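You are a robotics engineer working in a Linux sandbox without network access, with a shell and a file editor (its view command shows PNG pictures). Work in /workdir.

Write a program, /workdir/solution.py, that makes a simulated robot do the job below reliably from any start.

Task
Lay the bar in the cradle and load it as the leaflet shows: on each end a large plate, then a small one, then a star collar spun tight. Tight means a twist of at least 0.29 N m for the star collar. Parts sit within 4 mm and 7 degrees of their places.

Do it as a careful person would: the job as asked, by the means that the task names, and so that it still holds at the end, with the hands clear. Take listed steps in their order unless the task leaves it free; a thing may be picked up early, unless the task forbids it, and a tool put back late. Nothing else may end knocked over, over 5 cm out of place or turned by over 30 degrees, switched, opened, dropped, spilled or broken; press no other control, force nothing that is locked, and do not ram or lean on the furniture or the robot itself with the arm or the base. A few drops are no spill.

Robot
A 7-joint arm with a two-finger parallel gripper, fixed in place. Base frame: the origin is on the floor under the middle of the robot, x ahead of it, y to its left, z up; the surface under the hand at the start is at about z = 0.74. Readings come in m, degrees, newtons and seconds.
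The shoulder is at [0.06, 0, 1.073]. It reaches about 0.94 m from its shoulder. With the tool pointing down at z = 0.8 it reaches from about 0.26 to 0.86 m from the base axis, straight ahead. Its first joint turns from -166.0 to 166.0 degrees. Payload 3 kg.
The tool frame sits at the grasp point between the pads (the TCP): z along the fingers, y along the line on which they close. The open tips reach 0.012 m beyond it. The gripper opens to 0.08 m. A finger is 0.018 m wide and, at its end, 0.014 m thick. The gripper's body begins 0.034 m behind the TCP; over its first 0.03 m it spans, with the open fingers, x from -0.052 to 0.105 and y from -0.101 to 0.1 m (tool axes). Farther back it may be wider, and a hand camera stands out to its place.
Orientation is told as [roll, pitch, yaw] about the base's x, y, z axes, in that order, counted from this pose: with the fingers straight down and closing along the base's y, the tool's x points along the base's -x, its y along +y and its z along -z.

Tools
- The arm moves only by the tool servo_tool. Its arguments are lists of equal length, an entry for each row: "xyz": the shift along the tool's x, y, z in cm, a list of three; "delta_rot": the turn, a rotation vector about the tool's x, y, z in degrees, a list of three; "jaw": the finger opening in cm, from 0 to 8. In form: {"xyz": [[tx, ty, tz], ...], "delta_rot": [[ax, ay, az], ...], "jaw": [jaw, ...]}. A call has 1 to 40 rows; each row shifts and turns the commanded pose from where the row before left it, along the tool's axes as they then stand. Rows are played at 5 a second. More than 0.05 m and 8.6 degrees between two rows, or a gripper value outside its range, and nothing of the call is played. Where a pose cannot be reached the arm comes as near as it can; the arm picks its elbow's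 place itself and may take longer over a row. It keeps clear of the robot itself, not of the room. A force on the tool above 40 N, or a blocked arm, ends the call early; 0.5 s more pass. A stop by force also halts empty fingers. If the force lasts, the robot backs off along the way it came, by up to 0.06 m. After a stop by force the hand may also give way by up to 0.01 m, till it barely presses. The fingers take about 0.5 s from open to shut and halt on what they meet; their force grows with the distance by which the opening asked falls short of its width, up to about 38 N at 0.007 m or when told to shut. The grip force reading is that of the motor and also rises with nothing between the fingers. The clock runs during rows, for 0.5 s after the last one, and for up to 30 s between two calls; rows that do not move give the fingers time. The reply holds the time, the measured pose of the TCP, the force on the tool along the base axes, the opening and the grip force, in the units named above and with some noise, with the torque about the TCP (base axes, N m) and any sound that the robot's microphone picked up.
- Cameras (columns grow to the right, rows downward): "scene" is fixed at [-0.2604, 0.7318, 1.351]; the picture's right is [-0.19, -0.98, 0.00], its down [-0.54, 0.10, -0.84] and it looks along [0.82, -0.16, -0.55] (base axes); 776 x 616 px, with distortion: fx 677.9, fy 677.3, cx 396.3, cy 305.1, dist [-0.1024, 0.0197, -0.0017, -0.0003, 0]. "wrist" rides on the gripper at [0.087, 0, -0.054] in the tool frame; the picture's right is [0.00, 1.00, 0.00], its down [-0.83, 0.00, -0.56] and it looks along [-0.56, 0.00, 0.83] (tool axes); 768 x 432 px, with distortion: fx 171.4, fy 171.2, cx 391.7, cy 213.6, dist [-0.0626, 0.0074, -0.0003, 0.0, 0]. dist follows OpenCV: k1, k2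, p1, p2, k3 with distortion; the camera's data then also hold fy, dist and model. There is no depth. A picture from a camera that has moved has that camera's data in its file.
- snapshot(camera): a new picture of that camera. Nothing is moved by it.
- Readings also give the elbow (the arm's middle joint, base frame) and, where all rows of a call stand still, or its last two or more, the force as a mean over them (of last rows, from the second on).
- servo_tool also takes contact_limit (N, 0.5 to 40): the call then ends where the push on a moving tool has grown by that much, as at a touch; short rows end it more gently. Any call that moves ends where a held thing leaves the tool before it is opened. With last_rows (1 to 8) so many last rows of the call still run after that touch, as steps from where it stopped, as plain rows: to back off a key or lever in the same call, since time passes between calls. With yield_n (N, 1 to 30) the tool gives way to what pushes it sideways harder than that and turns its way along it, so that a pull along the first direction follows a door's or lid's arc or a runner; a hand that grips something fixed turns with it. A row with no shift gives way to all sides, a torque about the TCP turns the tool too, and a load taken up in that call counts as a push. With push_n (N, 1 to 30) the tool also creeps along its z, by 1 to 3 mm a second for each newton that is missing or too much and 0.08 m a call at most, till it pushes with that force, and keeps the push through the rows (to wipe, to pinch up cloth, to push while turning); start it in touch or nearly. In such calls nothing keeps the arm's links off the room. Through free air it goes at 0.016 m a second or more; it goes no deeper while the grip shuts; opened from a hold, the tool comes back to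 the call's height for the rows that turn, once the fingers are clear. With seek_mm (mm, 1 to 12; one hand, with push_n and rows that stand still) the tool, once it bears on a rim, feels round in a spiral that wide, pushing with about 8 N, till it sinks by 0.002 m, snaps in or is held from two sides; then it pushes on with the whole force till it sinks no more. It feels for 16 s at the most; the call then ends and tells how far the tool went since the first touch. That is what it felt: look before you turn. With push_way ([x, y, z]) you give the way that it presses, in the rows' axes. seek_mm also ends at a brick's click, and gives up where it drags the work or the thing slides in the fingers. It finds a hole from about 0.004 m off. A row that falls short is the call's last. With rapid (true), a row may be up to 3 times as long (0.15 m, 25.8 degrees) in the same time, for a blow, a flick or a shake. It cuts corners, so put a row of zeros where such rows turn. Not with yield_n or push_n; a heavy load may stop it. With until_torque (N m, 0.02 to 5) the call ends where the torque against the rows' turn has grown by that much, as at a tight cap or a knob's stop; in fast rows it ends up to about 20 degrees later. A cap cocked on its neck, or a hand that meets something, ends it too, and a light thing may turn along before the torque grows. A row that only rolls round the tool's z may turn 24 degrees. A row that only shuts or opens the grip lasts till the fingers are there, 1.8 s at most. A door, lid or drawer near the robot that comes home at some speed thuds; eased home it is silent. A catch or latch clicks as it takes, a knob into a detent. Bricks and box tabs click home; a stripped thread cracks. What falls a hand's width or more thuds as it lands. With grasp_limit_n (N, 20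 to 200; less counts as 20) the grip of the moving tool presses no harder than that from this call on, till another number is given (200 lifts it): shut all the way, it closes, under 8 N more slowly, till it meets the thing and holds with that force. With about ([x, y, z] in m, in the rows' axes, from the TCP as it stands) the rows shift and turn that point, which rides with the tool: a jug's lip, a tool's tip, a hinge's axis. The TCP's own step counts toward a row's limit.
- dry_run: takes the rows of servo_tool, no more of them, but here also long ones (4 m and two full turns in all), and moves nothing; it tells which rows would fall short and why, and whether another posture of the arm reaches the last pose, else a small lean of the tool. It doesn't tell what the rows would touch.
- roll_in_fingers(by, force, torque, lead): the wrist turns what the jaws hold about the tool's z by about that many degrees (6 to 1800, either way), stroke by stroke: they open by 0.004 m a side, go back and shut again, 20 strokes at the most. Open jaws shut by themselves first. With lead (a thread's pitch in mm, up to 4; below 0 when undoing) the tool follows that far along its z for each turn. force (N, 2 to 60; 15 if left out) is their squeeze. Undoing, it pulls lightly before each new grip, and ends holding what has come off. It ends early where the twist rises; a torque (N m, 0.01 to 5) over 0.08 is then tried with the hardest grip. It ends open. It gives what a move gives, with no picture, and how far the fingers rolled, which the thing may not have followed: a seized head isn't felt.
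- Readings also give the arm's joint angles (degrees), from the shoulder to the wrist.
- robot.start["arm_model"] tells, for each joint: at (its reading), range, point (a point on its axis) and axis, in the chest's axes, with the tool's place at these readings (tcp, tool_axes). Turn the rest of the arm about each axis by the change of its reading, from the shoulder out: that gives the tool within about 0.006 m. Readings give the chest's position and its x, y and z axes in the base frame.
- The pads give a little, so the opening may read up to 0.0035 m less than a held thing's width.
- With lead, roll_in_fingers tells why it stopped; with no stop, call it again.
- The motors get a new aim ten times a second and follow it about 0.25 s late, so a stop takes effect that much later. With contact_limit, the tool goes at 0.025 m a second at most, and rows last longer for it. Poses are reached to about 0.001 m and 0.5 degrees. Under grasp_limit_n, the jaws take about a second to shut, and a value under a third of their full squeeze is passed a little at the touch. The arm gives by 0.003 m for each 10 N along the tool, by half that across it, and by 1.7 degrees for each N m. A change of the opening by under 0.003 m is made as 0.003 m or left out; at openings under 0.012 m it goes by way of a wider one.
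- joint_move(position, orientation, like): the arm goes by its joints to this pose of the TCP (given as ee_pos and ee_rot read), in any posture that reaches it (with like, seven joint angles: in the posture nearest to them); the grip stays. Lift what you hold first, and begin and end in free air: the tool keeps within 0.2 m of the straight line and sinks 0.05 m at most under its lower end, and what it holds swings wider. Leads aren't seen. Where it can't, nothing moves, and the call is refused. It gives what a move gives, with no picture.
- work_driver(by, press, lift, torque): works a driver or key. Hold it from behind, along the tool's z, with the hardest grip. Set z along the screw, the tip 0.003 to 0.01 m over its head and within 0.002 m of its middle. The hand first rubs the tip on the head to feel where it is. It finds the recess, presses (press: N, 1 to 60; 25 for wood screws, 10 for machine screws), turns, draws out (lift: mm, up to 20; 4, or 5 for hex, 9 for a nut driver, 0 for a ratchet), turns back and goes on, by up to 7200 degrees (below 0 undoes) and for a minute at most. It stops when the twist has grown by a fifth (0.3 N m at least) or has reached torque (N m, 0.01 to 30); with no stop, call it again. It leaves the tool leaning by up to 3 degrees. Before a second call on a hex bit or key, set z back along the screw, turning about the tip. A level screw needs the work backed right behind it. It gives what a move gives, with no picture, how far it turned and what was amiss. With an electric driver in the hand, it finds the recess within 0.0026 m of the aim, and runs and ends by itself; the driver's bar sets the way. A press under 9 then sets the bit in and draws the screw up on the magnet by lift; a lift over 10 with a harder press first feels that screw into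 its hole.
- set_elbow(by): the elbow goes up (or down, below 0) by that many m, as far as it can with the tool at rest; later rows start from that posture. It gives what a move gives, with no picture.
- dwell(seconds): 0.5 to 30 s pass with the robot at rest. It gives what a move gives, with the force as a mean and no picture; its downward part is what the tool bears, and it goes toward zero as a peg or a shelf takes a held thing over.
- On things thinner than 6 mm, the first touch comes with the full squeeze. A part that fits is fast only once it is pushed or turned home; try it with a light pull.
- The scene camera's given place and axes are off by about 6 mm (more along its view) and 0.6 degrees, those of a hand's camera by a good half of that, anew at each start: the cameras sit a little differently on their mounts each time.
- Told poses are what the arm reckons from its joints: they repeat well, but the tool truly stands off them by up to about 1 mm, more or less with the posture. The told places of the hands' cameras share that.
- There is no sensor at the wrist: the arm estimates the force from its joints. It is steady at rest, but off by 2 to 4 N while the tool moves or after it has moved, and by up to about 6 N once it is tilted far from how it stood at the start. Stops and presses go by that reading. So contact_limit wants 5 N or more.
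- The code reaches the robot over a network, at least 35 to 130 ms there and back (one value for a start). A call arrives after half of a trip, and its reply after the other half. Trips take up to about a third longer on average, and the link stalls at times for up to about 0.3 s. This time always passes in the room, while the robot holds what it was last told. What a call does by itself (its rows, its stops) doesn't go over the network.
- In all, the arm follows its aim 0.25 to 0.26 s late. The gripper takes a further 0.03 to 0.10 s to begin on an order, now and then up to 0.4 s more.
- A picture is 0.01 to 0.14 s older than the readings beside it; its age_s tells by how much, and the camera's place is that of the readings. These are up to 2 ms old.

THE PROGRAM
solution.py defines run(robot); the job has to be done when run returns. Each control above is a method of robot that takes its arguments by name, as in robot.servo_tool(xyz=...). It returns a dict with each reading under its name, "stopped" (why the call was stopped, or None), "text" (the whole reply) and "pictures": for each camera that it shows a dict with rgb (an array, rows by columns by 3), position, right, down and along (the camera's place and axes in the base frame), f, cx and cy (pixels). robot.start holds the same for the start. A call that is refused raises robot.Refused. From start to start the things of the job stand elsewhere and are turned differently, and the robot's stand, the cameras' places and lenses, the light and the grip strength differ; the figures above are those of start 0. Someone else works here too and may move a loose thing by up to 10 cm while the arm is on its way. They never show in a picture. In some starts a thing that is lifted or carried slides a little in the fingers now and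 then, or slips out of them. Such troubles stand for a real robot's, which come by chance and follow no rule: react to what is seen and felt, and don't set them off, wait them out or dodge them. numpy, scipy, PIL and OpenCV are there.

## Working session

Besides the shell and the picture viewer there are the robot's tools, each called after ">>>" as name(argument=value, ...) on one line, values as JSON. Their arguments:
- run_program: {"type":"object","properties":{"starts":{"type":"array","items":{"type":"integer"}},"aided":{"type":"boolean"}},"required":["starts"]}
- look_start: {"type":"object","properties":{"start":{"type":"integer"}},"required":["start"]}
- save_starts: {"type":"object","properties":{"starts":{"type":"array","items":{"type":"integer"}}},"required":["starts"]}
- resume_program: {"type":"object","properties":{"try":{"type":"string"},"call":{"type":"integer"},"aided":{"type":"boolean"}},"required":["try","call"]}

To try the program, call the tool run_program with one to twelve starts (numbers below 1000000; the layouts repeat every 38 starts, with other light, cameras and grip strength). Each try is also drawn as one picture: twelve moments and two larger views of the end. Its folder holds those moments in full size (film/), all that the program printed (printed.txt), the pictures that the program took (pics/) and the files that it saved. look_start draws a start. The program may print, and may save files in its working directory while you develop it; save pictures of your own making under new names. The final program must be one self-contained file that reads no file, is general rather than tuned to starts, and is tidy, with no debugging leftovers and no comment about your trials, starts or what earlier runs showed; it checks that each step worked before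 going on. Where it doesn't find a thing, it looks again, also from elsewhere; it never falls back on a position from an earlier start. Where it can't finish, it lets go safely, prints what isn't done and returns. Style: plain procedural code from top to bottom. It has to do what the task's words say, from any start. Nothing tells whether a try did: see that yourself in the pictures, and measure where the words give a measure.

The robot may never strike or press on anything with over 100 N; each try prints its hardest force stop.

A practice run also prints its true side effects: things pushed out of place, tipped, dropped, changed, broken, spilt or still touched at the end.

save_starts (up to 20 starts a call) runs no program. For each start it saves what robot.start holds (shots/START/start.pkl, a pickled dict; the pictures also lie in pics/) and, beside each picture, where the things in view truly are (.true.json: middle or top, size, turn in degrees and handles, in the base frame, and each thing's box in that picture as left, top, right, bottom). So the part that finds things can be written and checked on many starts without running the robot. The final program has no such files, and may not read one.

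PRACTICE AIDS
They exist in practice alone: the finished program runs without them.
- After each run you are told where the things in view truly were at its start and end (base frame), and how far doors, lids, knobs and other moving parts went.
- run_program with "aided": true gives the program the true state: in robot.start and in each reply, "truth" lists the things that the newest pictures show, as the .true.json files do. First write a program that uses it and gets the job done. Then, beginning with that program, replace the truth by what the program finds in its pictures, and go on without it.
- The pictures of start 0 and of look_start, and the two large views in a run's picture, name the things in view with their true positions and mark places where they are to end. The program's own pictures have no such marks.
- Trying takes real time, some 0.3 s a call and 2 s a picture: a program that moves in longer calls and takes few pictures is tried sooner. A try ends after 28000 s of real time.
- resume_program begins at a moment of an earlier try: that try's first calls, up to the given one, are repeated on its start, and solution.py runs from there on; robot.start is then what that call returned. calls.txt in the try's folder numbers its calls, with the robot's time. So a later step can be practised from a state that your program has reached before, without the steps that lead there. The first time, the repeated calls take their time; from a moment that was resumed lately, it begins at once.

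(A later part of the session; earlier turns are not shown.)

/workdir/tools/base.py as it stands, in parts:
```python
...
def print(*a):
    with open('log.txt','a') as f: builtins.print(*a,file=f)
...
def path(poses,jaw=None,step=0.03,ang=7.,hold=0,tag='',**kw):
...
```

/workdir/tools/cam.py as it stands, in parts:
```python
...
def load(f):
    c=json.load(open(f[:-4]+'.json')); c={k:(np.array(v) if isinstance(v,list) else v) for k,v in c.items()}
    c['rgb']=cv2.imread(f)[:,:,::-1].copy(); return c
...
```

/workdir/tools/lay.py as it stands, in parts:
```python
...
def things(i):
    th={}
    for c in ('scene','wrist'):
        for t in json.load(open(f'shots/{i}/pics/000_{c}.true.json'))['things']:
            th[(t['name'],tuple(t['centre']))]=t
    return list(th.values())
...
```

View /workdir/out/m.png

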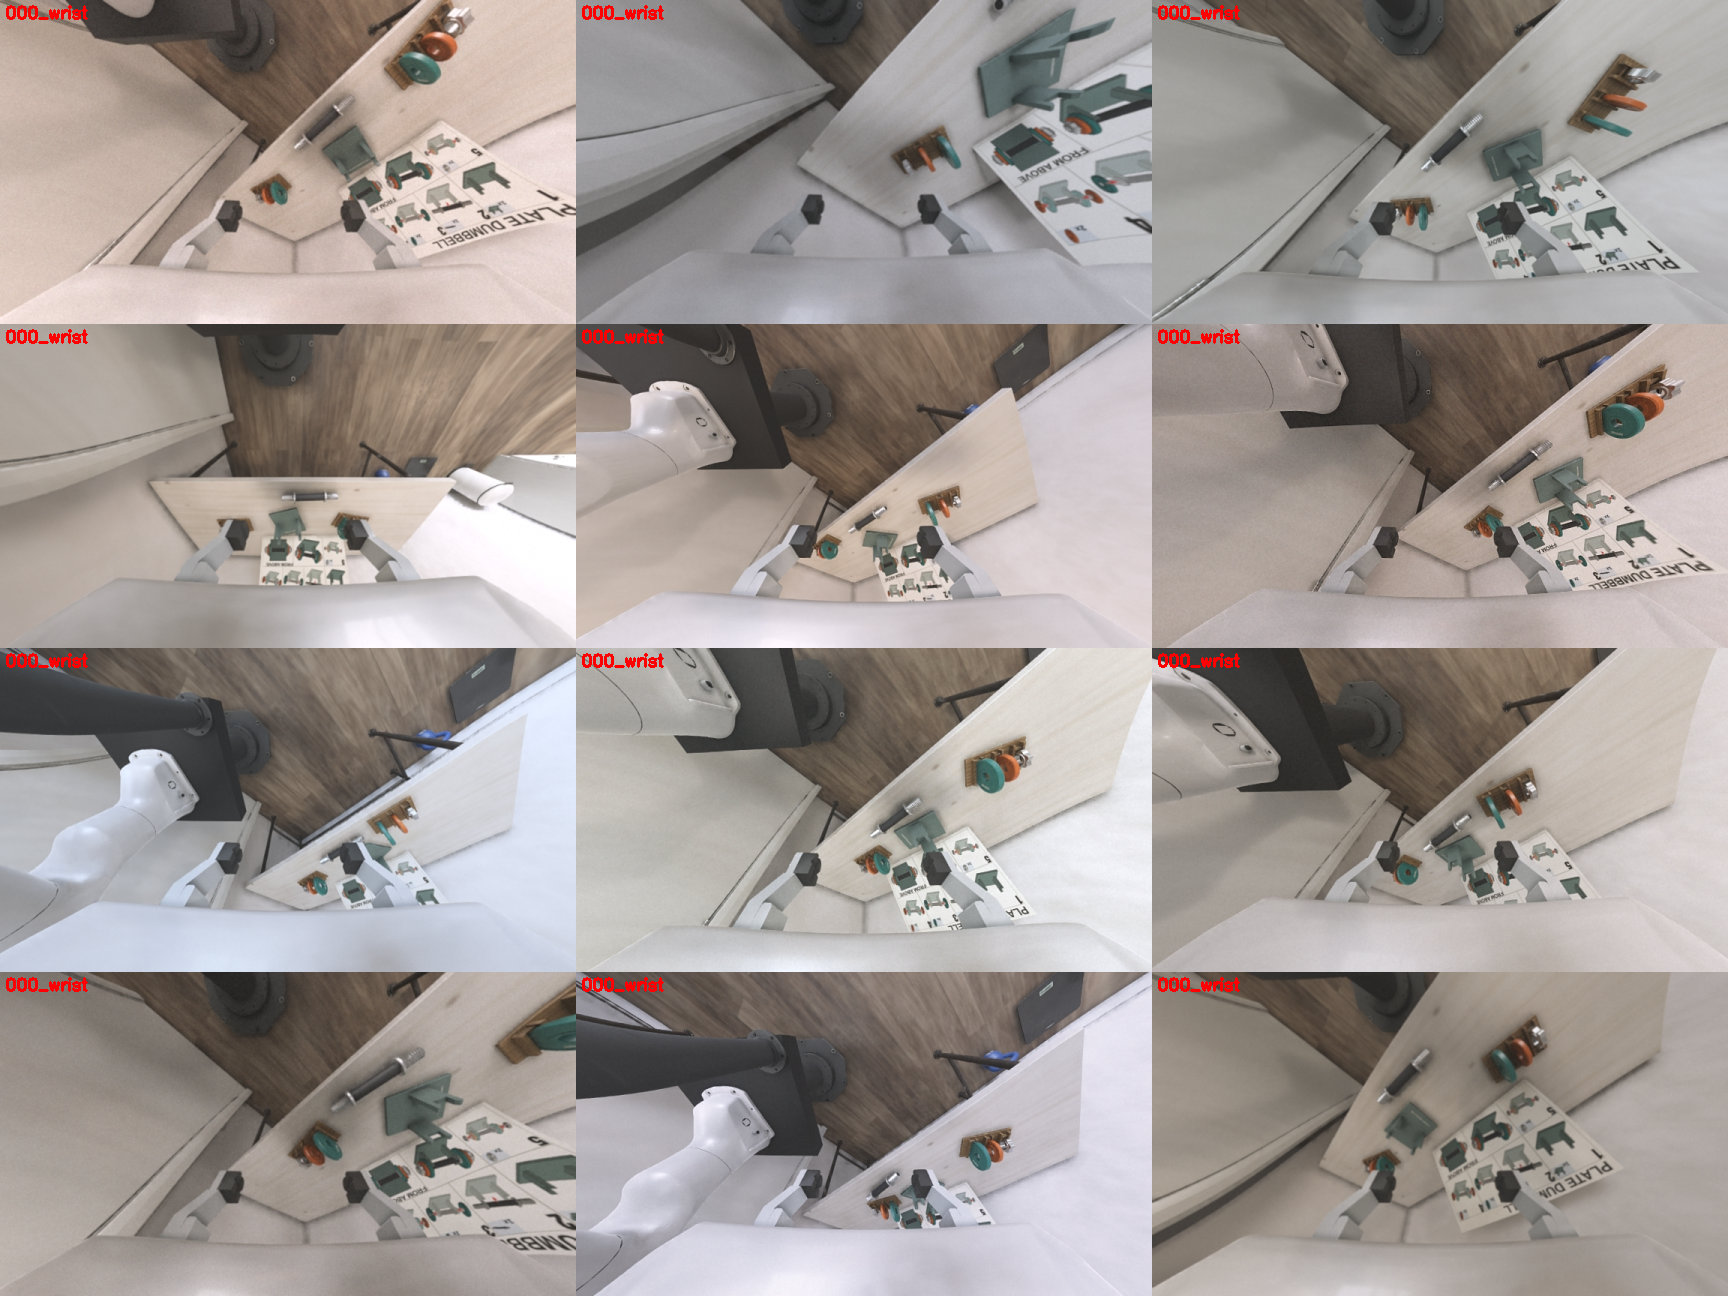

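```bash
cd /workdir && ls && ls tools runs && cat tools/base.py && cat tools/cam.py
```

```text
exp.py
out
pics
runs
shots
solution.py
start0
tools
runs:
003_start10
004_start1
005_start1
006_start1
007_start1
008_start1
009_start3
010_start3
011_start0
012_start0
013_start1
014_start21
015_start21
015_start37
016_start37
017_start37
018_start37
019_start37
020_start37
021_start37
022_start37
023_start37
024_start37
025_start37

tools:
base.py
cam.py
drift.py
exp_thread.py
lay.py
mont.py
pr.sh
summ.py
summ2.py
topview.py
import numpy as np, cv2, pickle, time
from scipy.spatial.transform import Rotation as Rot
np.set_printoptions(precision=4, suppress=True, linewidth=200)
R0 = np.diag([-1., 1., -1.])
UP = np.array([0., 0., 1.])
S = {}
import builtins
def print(*a):
    with open('log.txt','a') as f: builtins.print(*a,file=f)
def unit(v): v=np.asarray(v,float); return v/np.linalg.norm(v)
def rot(axis,deg): return Rot.from_rotvec(unit(axis)*np.radians(deg)).as_matrix()
def hdir(deg): return np.array([np.cos(np.radians(deg)),np.sin(np.radians(deg)),0.])
def pose(r=None):
    r=r or S['r']
    return np.array(r['ee_pos']), Rot.from_euler('xyz',r['ee_rot'],degrees=True).as_matrix()@R0
def rpy(R): return Rot.from_matrix(R@R0).as_euler('xyz',degrees=True)
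def down(yaw): return rot(UP,yaw)@R0
def note(r,tag=''):
    if 'ee_pos' in r: S['r']=r
    if 'truth' in r: S['truth']=r['truth']
    print(tag,'t',r.get('t'),'p',r.get('ee_pos'),'rot',r.get('ee_rot'),'F',r.get('mean force',r.get('force')),'T',r.get('wrist_torque'),'w',r.get('width'),'g',r.get('grip_force'),'STOP' if r['stopped'] else '',(r['stopped'] or '')[:90])
    extra=[l for l in r['text'].split('\n') if not l.startswith(('t:','ee_','force:','wrist_t','width','grip_f','joint','elbow','chest','pictures','stopped in','stops so','mean f'))]
    if extra: print('      >>',' | '.join(extra)[:600])
    return r
def rows_to(poses,p,R,step=0.03,ang=7.):
    xyz=[];dr=[];p0,R0_=p,R
    for p1,R1 in poses:
        rv=Rot.from_matrix(R0_.T@R1).as_rotvec()
        n=max(1,int(np.ceil(max(np.linalg.norm(p1-p0)/step,np.degrees(np.linalg.norm(rv))/ang))))
        for i in range(1,n+1):
            pi=p0+(p1-p0)*i/n; Ri=R0_@Rot.from_rotvec(rv*i/n).as_matrix()
            d=np.round(100*R.T@(pi-p),2); a=np.round(Rot.from_matrix(R.T@Ri).as_rotvec(degrees=True),2)
            xyz.append(d.tolist()); dr.append(a.tolist())
            p=p+R@d/100; R=R@Rot.from_rotvec(a,degrees=True).as_matrix()
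        p0,R0_=p1,R1
    return xyz,dr,(p,R)
def path(poses,jaw=None,step=0.03,ang=7.,hold=0,tag='',**kw):
    if jaw is not None: S['jaw']=jaw
    p,R=S['cmd']
    xyz,dr,S['cmd']=rows_to(poses,p,R,step,ang)
    xyz+=[[0,0,0]]*hold; dr+=[[0,0,0]]*hold
    for i in range(0,len(xyz),40):
        r=note(S['robot'].servo_tool(xyz=xyz[i:i+40],delta_rot=dr[i:i+40],jaw=[S['jaw']*100]*len(xyz[i:i+40]),**kw),tag)
        if r['stopped'] or 'out of reach' in r['text']: S['cmd']=pose(); break
    return r
def go(p,R=None,**kw):
    if R is None: R=S['cmd'][1]
    return path([(np.asarray(p,float),R)],**kw)
def jaw(w,n=3,tag='jaw',**kw):
    S['jaw']=w
    return note(S['robot'].servo_tool(xyz=[[0,0,0]]*n,delta_rot=[[0,0,0]]*n,jaw=[w*100]*n,**kw),tag)
def snap(cam='wrist'):
    r=S['robot'].snapshot(camera=cam)
    if 'truth' in r: S['truth']=r['truth']
    return r
def things(name):
    t=S['truth']; t=t['things'] if isinstance(t,dict) else t
    return [x for x in t if name in x['name']]
def show(name=''):
    for t in things(name): print('   TRUTH',t['name'],t['centre'],t.get('yaw'),t.get('tilt'),{k:v for k,v in t.items() if k not in('name','centre','yaw','tilt','size','box','foot_top_z')})
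def init(robot,jaw=None):
    S['robot']=robot; S['r']=robot.start; S['cmd']=pose(); S['jaw']=0.08 if jaw is None else jaw
    if 'truth' in robot.start: S['truth']=robot.start['truth']
def azim(p): return np.degrees(np.arctan2(p[1],p[0]-0.06))
def near_yaw(y,p,period=180,mid=45):
    c=azim(p)+mid
    return c+(y-c+period/2)%period-period/2
def cur_yaw():
    p,R=S['cmd']; return near_yaw(rpy(R)[2],p,360)
def goy(p,y,**kw):
    p0,R=S['cmd']; y0=cur_yaw(); n=int(abs(y-y0)//60)+1
    p=np.asarray(p,float)
    return path([(p0+(p-p0)*(i+1)/n,down(y0+(y-y0)*(i+1)/n)) for i in range(n)],**kw)

def find(name,near):
    t=min(things(name),key=lambda t:np.linalg.norm(np.array(t['centre'])-near))
    return np.array(t['centre']),t
def rel(name,c,u):
    p,t=find(name,c+u*0.1); d=p-c; v=np.cross(UP,u)
    print('   REL',name,'ax %.1f lat %.1f up %.1f'%(d@u*1e3,d@v*1e3,d[2]*1e3),t['yaw'],t['tilt'],t['foot_top_z'])
import numpy as np, cv2, json
np.set_printoptions(precision=4, suppress=True, linewidth=200)
def load(f):
    c=json.load(open(f[:-4]+'.json')); c={k:(np.array(v) if isinstance(v,list) else v) for k,v in c.items()}
    c['rgb']=cv2.imread(f)[:,:,::-1].copy(); return c
def axes(c): return np.array([c['right'],c['down'],c['along']])
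def proj(c,P):
    q=(np.asarray(P,float)-c['position'])@axes(c).T
    x=q[...,0]/q[...,2]; y=q[...,1]/q[...,2]; k1,k2,p1,p2,k3=c['dist']
    r2=x*x+y*y; g=1+r2*(k1+r2*(k2+r2*k3))
    return np.stack([c['f']*(x*g+2*p1*x*y+p2*(r2+2*x*x))+c['cx'],c['fy']*(y*g+p1*(r2+2*y*y)+2*p2*x*y)+c['cy']],-1)
def ortho(c,o,u,v,w,h,s=0.0002):
    X,Y=np.meshgrid(np.arange(-w,w,s),np.arange(h,-h,-s))
    uv=proj(c,o+X[...,None]*u+Y[...,None]*v).astype(np.float32)
    im=cv2.remap(c['rgb'][:,:,::-1],uv[...,0],uv[...,1],cv2.INTER_CUBIC)
    for k in range(-int(w*100),int(w*100)+1):
        x=int(round((k/100+w)/s)); cv2.line(im,(x,0),(x,12),(0,0,255),1); cv2.putText(im,str(k),(x-5,26),0,0.4,(0,0,255),1)
        for j in range(-int(h*100),int(h*100)+1): cv2.circle(im,(x,int(round((h-j/100)/s))),1,(0,0,255) if k and j else (255,0,0),-1)
    return im
def hdir(deg): return np.array([np.cos(np.radians(deg)),np.sin(np.radians(deg)),0.])
UP=np.array([0,0,1.])
```

```bash
cd /workdir && diff tools/base.py runs/021_start37/solution.py | sed -n 1,400p; cat exp.py
```

```text
80a81,147
> def resync():
>     r=path([S['cmd']],hold=2); S['cmd']=(pose()[0]*0.5+0.5*pose()[0],S['cmd'][1]); 
>     note(S['robot'].joint_move(position=list(S['cmd'][0]),orientation=list(rpy(S['cmd'][1])),like=r['joint angles']),'jm')
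> def push_home(c,u,ye,frm,to,name):
>     goy(c+u*(frm+0.025)+[0,0,0.08],ye,jaw=0.0); goy(c+u*(frm+0.025)+[0,0,0.029],ye)
>     goy(c+u*(to+0.014)+[0,0,0.029],ye,step=0.004,tag='push'); snap(); rel(name,c,u); rel('bar',c,u)
>     goy(pose()[0]+u*0.006,ye); goy(pose()[0]+[0,0,0.08],ye); snap(); rel(name,c,u)
> def plate(name,c,e,a,near,h,stop,w):
>     u=hdir(e)
>     p,_=find(name,near); y=near_yaw(a-90,p); ye=near_yaw(e+90,c+u*0.1)
>     goy(p*[1,1,0]+[0,0,0.93],y,jaw=0.036); snap(); p,_=find(name,p)
>     goy(p*[1,1,0]+[0,0,0.88],y);goy(p+[0,0,h],y,hold=2)
>     jaw(0,5); goy(p*[1,1,0]+[0,0,0.92],y,hold=3,tag='lift')
>     q=c+u*0.125
>     goy(q+[0,0,0.09],ye); goy(q+[0,0,h],ye,hold=3); snap(); rel(name,c,u)
>     d=find(name,q)[0]-q; d-=u*(d@u)
>     goy(q+[0,0,h]-d,ye,hold=3); snap(); rel(name,c,u)
>     goy(c+u*stop+[0,0,h]-d,ye,step=0.004,tag='insert'); snap(); rel(name,c,u); rel('bar',c,u)
>     jaw(w,4); goy(pose()[0]+[0,0,0.07],ye); snap(); rel(name,c,u)
>     return ye
> def collar(c,e,a,pk):
>     u=hdir(e)
>     p=pk; y=near_yaw(a+180,p,360)
>     goy(p*[1,1,0]+[0,0,0.93],y,jaw=0.075); snap(); p,_=find('collar',p); goy(p+[0,0,0.005],y,hold=2); snap()
>     jaw(0,5); goy(p*[1,1,0]+[0,0,0.9],y,hold=3,tag='lift'); snap()
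>     q=c+u*0.128; ye=near_yaw(e+180,q,360)
>     goy(q+[0,0,0.08],ye); goy(q+[0,0,0.005],ye,hold=3); snap(); rel('collar',c,u)
>     d=find('collar',q)[0]-q; d-=u*(d@u)
>     goy(q+[0,0,0.005]-d,ye,hold=3); snap(); rel('collar',c,u)
>     goy(c+u*0.103+[0,0,0.005]-d,ye,step=0.002,tag='insert'); snap(); rel('collar',c,u); rel('bar',c,u)
>     Rv=down(ye)
>     def at(ax,th,tilt,off):
>         Q=rot(-u,th); Rt=rot(np.cross(UP,u),tilt)@Rv
>         return c+u*ax+Q@(UP*off), Q@Rt
>     path([at(0.103,th,0,0.005) for th in (10,20,30)],step=0.003,ang=5,tag='first')
>     snap(); rel('collar',c,u); rel('bar',c,u)
>     jaw(0.07,3); snap(); rel('collar',c,u)
>     if find('collar',c+u*0.1)[0][2]<0.81: return
>     for k in range(36):
>         ax=max(0.1075-k*0.00033,0.098)
>         path([at(ax,th,15,0.003) for th in (30,10,-10,-30)],jaw=0.066,ang=8)
>         jaw(0,1)
>         r=path([at(ax-0.002*(th+30)/360,th,15,0.003) for th in (-10,10,30)],ang=7,tag='stroke')
>         r=jaw(0.066,1)
>         if k%3==2 or k>28: snap(); rel('collar',c,u); rel('bar',c,u)
>     path([at(ax,0,15,0.003)])
>     goy(pose()[0]+u*0.03+[0,0,0.1],ye); snap()
> def run(robot):
>     init(robot)
>     b,t=find('bar',np.zeros(3)); y=near_yaw(t['yaw']+90,b,mid=90)
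>     goy(b+[0,0,0.15],y); snap('scene'); b,t=find('bar',b); y=near_yaw(t['yaw']+90,b,mid=90)
>     goy(b+[0,0,0.08],y); goy(b+[0,0,0.001],y,hold=2); jaw(0,5); goy(b+[0,0,0.11],y,hold=2)
>     c,t=find('cradle',b); c[2]=0.825; e=near_yaw(t['yaw'],c,mid=90)
>     goy(c+[0,0,0.05],e); snap('scene');c,t=find('cradle',b); c[2]=0.825; e=near_yaw(t['yaw'],c,mid=90)
>     goy(c+[0,0,0.03],e); goy(c-[0,0,0.001],e,step=0.005,tag='bar down'); jaw(0.05,4); goy(c+[0,0,0.12],e); snap('scene')
>     sides=[]
>     for e1 in (e-180,e):
>         u=hdir(e1); near=c+u*0.25
>         pl,_=find('large',near); pk,_=find('collar',near); ps,_=find('small',near); d=pk-pl; a=np.degrees(np.arctan2(d[1],d[0]))
>         sides.append((e1,a,pl,ps,pk))
>     for e1,a,pl,ps,pk in sides:
>         snap('scene'); plate('large',c,e1,a,pl,0.037,0.068,0.02)
>     for e1,a,pl,ps,pk in sides:
>         snap('scene'); ye=plate('small',c,e1,a,ps,0.028,0.099,0.0175)
>         push_home(c,hdir(e1),ye,0.106,0.085,'small')
>     for e1,a,pl,ps,pk in sides:
>         snap('scene'); collar(c,e1,a,pk)
def run(robot):
    init(robot,0.066)
    c=np.array([0.417,0.5585,0.825]); e=-45; u=hdir(e); v=np.cross(UP,u); Rv=down(135)
    p0=pose()[0]; goy(p0+[0,0,0.05],-45)
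    note(robot.joint_move(position=list(c+u*0.12+[0,0,0.15]),orientation=[0,0,135],like=[50,40,0,70,0,60,-80]),'jm'); S['cmd']=(c+u*0.12+[0,0,0.15],down(135)); print(S['r']['joint angles'])
    def rep(tag,r):
        p,R=pose(); d=p-c
        F=np.array(r.get('mean force',r['force']))
        print('   ##',tag,'tq %.2f'%(np.array(r['wrist_torque'])@u),'Fz %.1f Fax %.1f Flat %.1f'%(F[2],F@u,F@np.cross(UP,u)),'ax %.1f lat %.1f z %.1f'%(d@u*1e3,d@np.cross(UP,u)*1e3,d[2]*1e3),'w',r['width'],r['grip_force'],'bar',find('bar',c)[1]['foot_top_z'],'col',find('collar',c+u*.1)[1]['foot_top_z'],'sm',find('small',c+u*.1)[1]['foot_top_z'],'lg',find('large',c+u*.1)[1]['foot_top_z'])
    goy(c+v*0.015+UP*0.1,135,jaw=0.07); goy(c+v*0.015,135,hold=2); snap()
    for w in (0.062,0.058,0.055,0.052,0.049,0.046):
        r=jaw(w,3); rep('w%.3f'%w,r)
        if abs(S['r']['force'][0])>16: break
    jaw(0.07); goy(c+v*0.015+UP*0.1,135); snap(); show('cradle')
    def test(tag,th,z0,n=12):
        Q=rot(-u,th); Rd=Q@rot(UP,-9)@rot(v,20)@Rv
        def P(z,x=0): return c+u*(0.0935+x)+Q@(-v*0.0055+UP*z)
        path([(P(0.06,0.01),Rd),(P(0.03,0.01),Rd)],jaw=0.078)
        r=path([(P(0.02),Rd),(P(z0),Rd)],step=0.005,hold=2); snap(); rep(tag+' at',r)
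        r=jaw(0,4); snap(); rep(tag+' shut',r)
        for k in range(1,n):
            r=path([(P(z0-0.002*k)-v*0.0006*k,Rd)],hold=2); snap(); rep('push%d'%(2*k),r)
            if r['force'][2]>27 or (pose()[0]-c)@(Q@UP)<-0.004: break
        r=path([(pose()[0],Rd)],hold=2)
        r=jaw(0.078,3)
        path([(P(0.06,0.01),Rd)]); snap(); rep('up',r)
    test('diff',-12,0.008)
    test('diff',0,0.008)
    test('diff',0,0.008)
    test('diff',10,0.008)
```

View /workdir/start0/pics/000_scene.png

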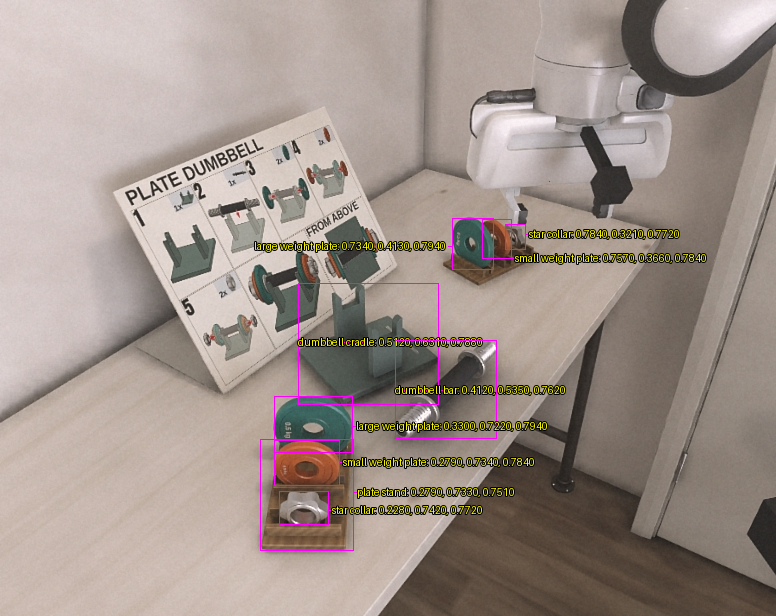

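```bash
cd /workdir && cat shots/0/pics/000_scene.true.json | python3 -c "
import json,sys
d=json.load(sys.stdin)
print(type(d))
for t in (d['things'] if isinstance(d,dict) else d): print(t)
if isinstance(d,dict):
  print({k:v for k,v in d.items() if k!='things'})
"; cat shots/0/pics/000_wrist.json; cat tools/mont.py tools/lay.py; ls runs/021_start37 runs/021_start37/pics | head -40
```

```text
<class 'dict'>
{'name': 'dumbbell cradle', 'centre': [0.512, 0.631, 0.788], 'size': [0.13, 0.16, 0.097], 'yaw': 24.0, 'tilt': 0, 'foot_top_z': [0.74, 0.837], 'box': [298, 283, 438, 404]}
{'name': 'dumbbell bar', 'centre': [0.412, 0.535, 0.762], 'size': [0.044, 0.044, 0.216], 'yaw': -137.0, 'tilt': 90, 'foot_top_z': [0.737, 0.787], 'box': [395, 340, 496, 438]}
{'name': 'large weight plate', 'centre': [0.33, 0.722, 0.794], 'size': [0.092, 0.092, 0.013], 'yaw': 80.0, 'tilt': 90, 'foot_top_z': [0.746, 0.842], 'box': [274, 396, 352, 452]}
{'name': 'small weight plate', 'centre': [0.279, 0.734, 0.784], 'size': [0.073, 0.073, 0.012], 'yaw': -100.0, 'tilt': 90, 'foot_top_z': [0.747, 0.822], 'box': [274, 440, 339, 485]}
{'name': 'large weight plate', 'centre': [0.734, 0.413, 0.794], 'size': [0.092, 0.092, 0.013], 'yaw': -151.0, 'tilt': 90, 'foot_top_z': [0.746, 0.842], 'box': [452, 218, 493, 269]}
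{'name': 'small weight plate', 'centre': [0.757, 0.366, 0.784], 'size': [0.073, 0.073, 0.012], 'yaw': 29.0, 'tilt': 90, 'foot_top_z': [0.747, 0.822], 'box': [482, 219, 511, 258]}
{'name': 'star collar', 'centre': [0.228, 0.742, 0.772], 'size': [0.048, 0.051, 0.018], 'yaw': 163.0, 'tilt': 90, 'foot_top_z': [0.748, 0.796], 'box': [279, 491, 328, 524]}
{'name': 'star collar', 'centre': [0.784, 0.321, 0.772], 'size': [0.048, 0.051, 0.018], 'yaw': -67.0, 'tilt': 90, 'foot_top_z': [0.748, 0.796], 'box': [505, 224, 525, 249]}
{'name': 'plate stand', 'centre': [0.279, 0.733, 0.751], 'size': [0.16, 0.09, 0.022], 'yaw': -10.0, 'tilt': 0, 'foot_top_z': [0.74, 0.762], 'box': [260, 439, 353, 550]}
{'time_s': 0.0}
{"position": [0.2484, 0.4484, 1.1041], "right": [0.0001, 1.0, -0.0019], "down": [0.8264, 0.001, 0.5631], "along": [0.5631, -0.0016, -0.8264], "f": 171.4, "cx": 391.7, "cy": 213.6, "fy": 171.2, "dist": [-0.0626, 0.0074, -0.0003, 0.0, 0], "model": "radial", "age_s": 0.079}import sys,cv2,numpy as np
# usage: mont.py out cols scale crop(x0,y0,x1,y1|-) files...
out,cols,sc,crop=sys.argv[1],int(sys.argv[2]),float(sys.argv[3]),sys.argv[4]
ims=[]
for f in sys.argv[5:]:
    im=cv2.imread(f)
    if crop!='-':
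        x0,y0,x1,y1=map(int,crop.split(',')); im=im[y0:y1,x0:x1]
    im=cv2.resize(im,None,fx=sc,fy=sc,interpolation=cv2.INTER_CUBIC if sc>1 else cv2.INTER_AREA)
    cv2.putText(im,f.split('/')[-1][:-4],(5,18),0,0.55,(0,0,255),2)
    ims.append(im)
h=max(i.shape[0] for i in ims); w=max(i.shape[1] for i in ims)
ims=[cv2.copyMakeBorder(i,0,h-i.shape[0],0,w-i.shape[1],cv2.BORDER_CONSTANT) for i in ims]
while len(ims)%cols: ims.append(ims[0]*0)
cv2.imwrite(out,np.vstack([np.hstack(ims[r:r+cols]) for r in range(0,len(ims),cols)]))
import json, numpy as np, cv2
def things(i):
    th={}
    for c in ('scene','wrist'):
        for t in json.load(open(f'shots/{i}/pics/000_{c}.true.json'))['things']:
            th[(t['name'],tuple(t['centre']))]=t
    return list(th.values())
def h(d): return np.array([np.cos(np.radians(d)),np.sin(np.radians(d))])
if __name__=='__main__':
  for i in range(38):
    T=things(i); g=lambda n:[t for t in T if n in t['name']]
    c=g('cradle')[0]; C=np.array(c['centre'][:2]); b=g('bar')[0]; B=np.array(b['centre'][:2]); ub=h(b['yaw']+90)
    s=np.clip((C-B)@ub,-.108,.108); db=np.linalg.norm(B+s*ub-C)
    o=f"{i:2d} r{np.hypot(C[0]-.06,C[1]):.2f} az{np.degrees(np.arctan2(C[1],C[0]-.06)):4.0f} cyaw{c['yaw']%180:4.0f} baryaw{(b['yaw']+90)%180:4.0f} dbar {db:.3f}"
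    for l in g('leaflet'):
        n=h(l['yaw']+90); n*=np.sign(n@C); L=np.array(l['centre'][:2]); o+=f" leaf yaw{l['yaw']%180:4.0f} gap {(L-C)@n-0.0965:.3f} along {(L-C)@h(l['yaw']):.2f}"
    for l in g('large'): o+=f" L{np.linalg.norm(np.array(l['centre'][:2])-C):.2f}"
    print(o)
runs/021_start37:
calls.txt
film
film.png
log.txt
pics
printed.txt
solution.py

runs/021_start37/pics:
000_scene.json
000_scene.png
000_wrist.json
000_wrist.png
002_scene.json
002_scene.png
009_scene.json
009_scene.png
015_scene.json
015_scene.png
016_scene.json
016_scene.png
018_wrist.json
018_wrist.png
027_wrist.json
027_wrist.png
029_wrist.json
029_wrist.png
032_wrist.json
032_wrist.png
035_wrist.json
035_wrist.png
036_scene.json
036_scene.png
038_wrist.json
038_wrist.png
047_wrist.json
047_wrist.png
049_wrist.json
049_wrist.png
```

```bash
cd /workdir && ls runs/021_start37/pics/*wrist.png | head -60 | tr '\n' ' '; python3 tools/mont.py out/m.png 2 1 - runs/021_start37/pics/{000,018,027,029,032,035}_wrist.png
```

```text
runs/021_start37/pics/000_wrist.png runs/021_start37/pics/018_wrist.png runs/021_start37/pics/027_wrist.png runs/021_start37/pics/029_wrist.png runs/021_start37/pics/032_wrist.png runs/021_start37/pics/035_wrist.png runs/021_start37/pics/038_wrist.png runs/021_start37/pics/047_wrist.png runs/021_start37/pics/049_wrist.png runs/021_start37/pics/052_wrist.png runs/021_start37/pics/055_wrist.png runs/021_start37/pics/058_wrist.png runs/021_start37/pics/067_wrist.png runs/021_start37/pics/069_wrist.png runs/021_start37/pics/072_wrist.png runs/021_start37/pics/075_wrist.png runs/021_start37/pics/080_wrist.png runs/021_start37/pics/083_wrist.png runs/021_start37/pics/086_wrist.png runs/021_start37/pics/095_wrist.png runs/021_start37/pics/097_wrist.png runs/021_start37/pics/100_wrist.png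 runs/021_start37/pics/103_wrist.png runs/021_start37/pics/108_wrist.png runs/021_start37/pics/111_wrist.png runs/021_start37/pics/114_wrist.png runs/021_start37/pics/116_wrist.png runs/021_start37/pics/120_wrist.png runs/021_start37/pics/123_wrist.png runs/021_start37/pics/126_wrist.png runs/021_start37/pics/128_wrist.png runs/021_start37/pics/130_wrist.png runs/021_start37/pics/133_wrist.png runs/021_start37/pics/148_wrist.png runs/021_start37/pics/164_wrist.png runs/021_start37/pics/179_wrist.png runs/021_start37/pics/194_wrist.png runs/021_start37/pics/209_wrist.png runs/021_start37/pics/223_wrist.png runs/021_start37/pics/238_wrist.png runs/021_start37/pics/252_wrist.png runs/021_start37/pics/266_wrist.png runs/021_start37/pics/280_wrist.png runs/021_start37/pics/286_wrist.png runs/021_start37/pics/291_wrist.png runs/021_start37/pics/297_wrist.png runs/021_start37/pics/302_wrist.png runs/021_start37/pics/307_wrist.png runs/021_start37/pics/313_wrist.png runs/021_start37/pics/316_wrist.png runs/021_start37/pics/319_wrist.png runs/021_start37/pics/321_wrist.png runs/021_start37/pics/324_wrist.png runs/021_start37/pics/327_wrist.png runs/021_start37/pics/329_wrist.png runs/021_start37/pics/331_wrist.png runs/021_start37/pics/334_wrist.png runs/021_start37/pics/336_wrist.png runs/021_start37/pics/350_wrist.png runs/021_start37/pics/364_wrist.png 
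```

View /workdir/out/m.png

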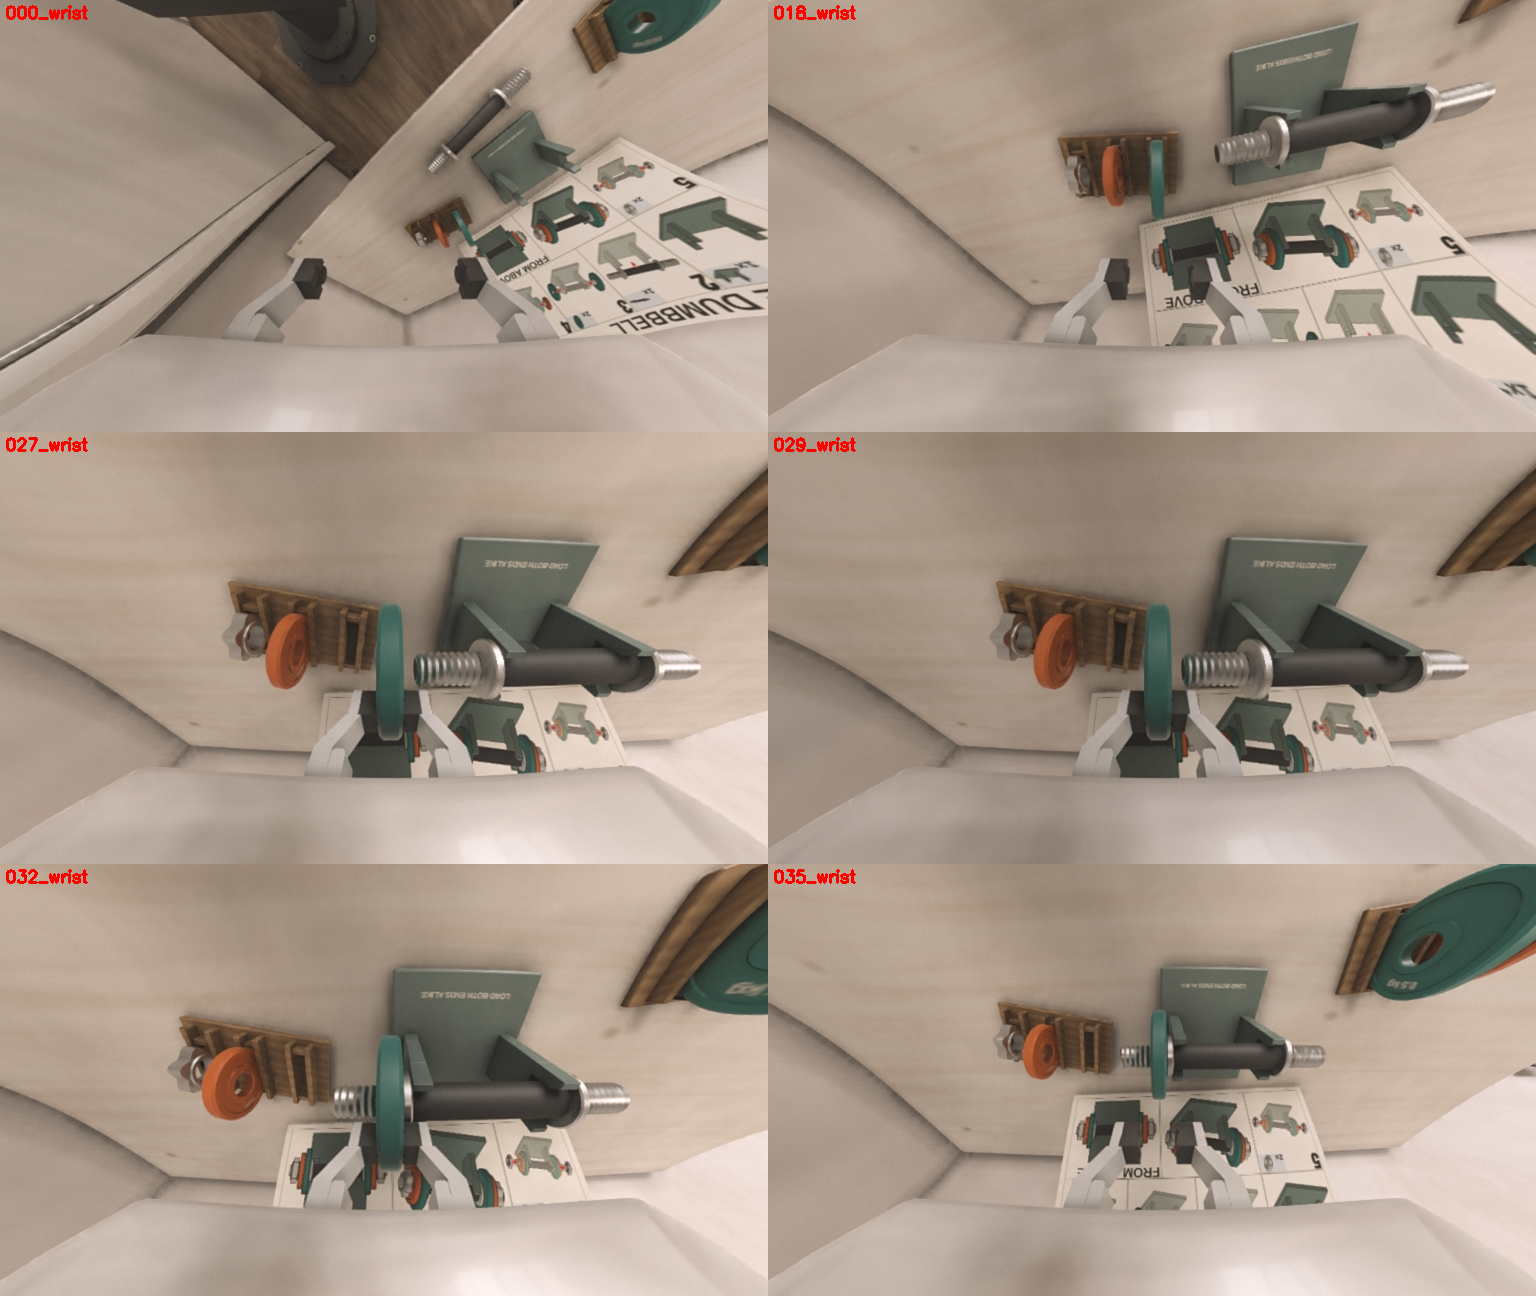

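```bash
cd /workdir && cat > /tmp/far.py <<'E'
import sys; sys.path.insert(0,'tools')
from lay import *
S=np.array([.06,0])
for i in range(38):
    T=things(i); g=lambda n:[np.array(t['centre'][:2]) for t in T if n in t['name']]
    C=g('cradle')[0]
    for L in g('large'):
        sm=[s for s in g('small') if np.linalg.norm(s-L)<0.07]; co=[s for s in g('collar') if np.linalg.norm(s-L)<0.12]
        if sm: a=(sm[0]-L)
        elif co: a=co[0]-L
        else: print(i,'?'); continue
        a/=np.linalg.norm(a); K=L+0.104*a; M=L+0.052*a
        r=[np.linalg.norm(x-S) for x in (L,M,K)]
        if r[2]>0.78:
            al=np.degrees(np.arccos(a@(K-S)/r[2]))
            print(f"{i:2d} rL {r[0]:.3f} rS {r[1]:.3f} rK {r[2]:.3f} alpha {al:4.0f} az {np.degrees(np.arctan2(K[1],K[0]-.06)):4.0f} dC {np.linalg.norm(L-C):.2f} rC {np.linalg.norm(C-S):.2f}")
E
python3 /tmp/far.py; cat tools/topview.py
```

```text
 0 rL 0.790 rS 0.787 rK 0.787 alpha   88 az   24 dC 0.31 rC 0.78
 2 rL 0.743 rS 0.795 rK 0.847 alpha    3 az   91 dC 0.37 rC 0.68
 4 rL 0.791 rS 0.826 rK 0.863 alpha   44 az   29 dC 0.24 rC 0.74
 4 rL 0.773 rS 0.783 rK 0.796 alpha   73 az  -17 dC 0.21 rC 0.74
 5 rL 0.797 rS 0.836 rK 0.877 alpha   38 az   75 dC 0.31 rC 0.76
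 7 rL 0.755 rS 0.794 rK 0.835 alpha   38 az   89 dC 0.21 rC 0.78
 8 rL 0.763 rS 0.787 rK 0.814 alpha   57 az   81 dC 0.34 rC 0.73
10 rL 0.739 rS 0.774 rK 0.811 alpha   44 az   87 dC 0.20 rC 0.82
11 rL 0.715 rS 0.758 rK 0.803 alpha   30 az   81 dC 0.27 rC 0.71
12 rL 0.743 rS 0.775 rK 0.810 alpha   47 az   19 dC 0.28 rC 0.75
14 rL 0.706 rS 0.747 rK 0.790 alpha   34 az   82 dC 0.20 rC 0.71
16 rL 0.808 rS 0.820 rK 0.834 alpha   72 az   82 dC 0.24 rC 0.71
17 rL 0.792 rS 0.840 rK 0.889 alpha   21 az   75 dC 0.24 rC 0.77
18 rL 0.794 rS 0.819 rK 0.847 alpha   56 az   86 dC 0.31 rC 0.79
18 rL 0.733 rS 0.759 rK 0.788 alpha   54 az   34 dC 0.23 rC 0.79
20 rL 0.756 rS 0.806 rK 0.856 alpha   15 az   88 dC 0.28 rC 0.72
21 rL 0.752 rS 0.766 rK 0.783 alpha   69 az   75 dC 0.30 rC 0.65
24 rL 0.720 rS 0.751 rK 0.784 alpha   49 az   88 dC 0.34 rC 0.73
25 rL 0.710 rS 0.745 rK 0.782 alpha   44 az   84 dC 0.19 rC 0.76
26 rL 0.753 rS 0.777 rK 0.804 alpha   58 az   88 dC 0.28 rC 0.63
28 rL 0.734 rS 0.780 rK 0.827 alpha   24 az   87 dC 0.26 rC 0.74
29 rL 0.730 rS 0.769 rK 0.810 alpha   37 az   88 dC 0.29 rC 0.63
30 rL 0.784 rS 0.811 rK 0.839 alpha   55 az   24 dC 0.37 rC 0.76
31 rL 0.726 rS 0.755 rK 0.786 alpha   51 az   74 dC 0.40 rC 0.69
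32 rL 0.722 rS 0.756 rK 0.792 alpha   45 az   85 dC 0.32 rC 0.66
35 rL 0.765 rS 0.785 rK 0.808 alpha   62 az   76 dC 0.38 rC 0.70
35 rL 0.747 rS 0.772 rK 0.799 alpha   57 az   19 dC 0.18 rC 0.70
36 rL 0.724 rS 0.761 rK 0.800 alpha   40 az   84 dC 0.19 rC 0.69
import sys; sys.path.insert(0,'tools')
from cam import *; from lay import things
ims=[]
for i in map(int,sys.argv[1:]):
    c=load(f'shots/{i}/pics/000_scene.png'); s=0.0035
    X,Y=np.meshgrid(np.arange(-0.1,1.1,s),np.arange(1.1,-0.35,-s))
    P=np.stack([X,Y,X*0+0.74],-1); uv=proj(c,P).astype(np.float32)
    q=(P-c['position'])@axes(c).T; bad=(q[...,2]<0.1)|(np.hypot(q[...,0],q[...,1])>q[...,2]*0.9); uv[bad]=-10
    im=cv2.remap(c['rgb'][:,:,::-1],uv[...,0],uv[...,1],cv2.INTER_LINEAR)
    px=lambda p:(int((p[0]+0.1)/s),int((1.1-p[1])/s))
    for r in (0.6,0.8): cv2.circle(im,px((0.06,0)),int(r/s),(0,0,255),1)
    for t in things(i): cv2.circle(im,px(t['centre']),2,(255,0,0),-1)
    cv2.putText(im,str(i),(5,20),0,0.7,(0,255,255),2); ims.append(im)
while len(ims)%5: ims.append(ims[0]*0)
cv2.imwrite('out/top.png',np.vstack([np.hstack(ims[r:r+5]) for r in range(0,len(ims),5)]))
```

```bash
cd /workdir && python3 tools/mont.py out/m.png 3 2 270,235,520,345 shots/{0,1,2,3,4,5,6,7,8,9,10,11}/pics/000_wrist.png; python3 - <<'E'
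import sys; sys.path.insert(0,'tools')
from lay import *
for i in (1,2,3,37):
    print([t for t in things(i) if 'leaf' in t['name']])
E
```

```text
[]
[]
[]
[]
```

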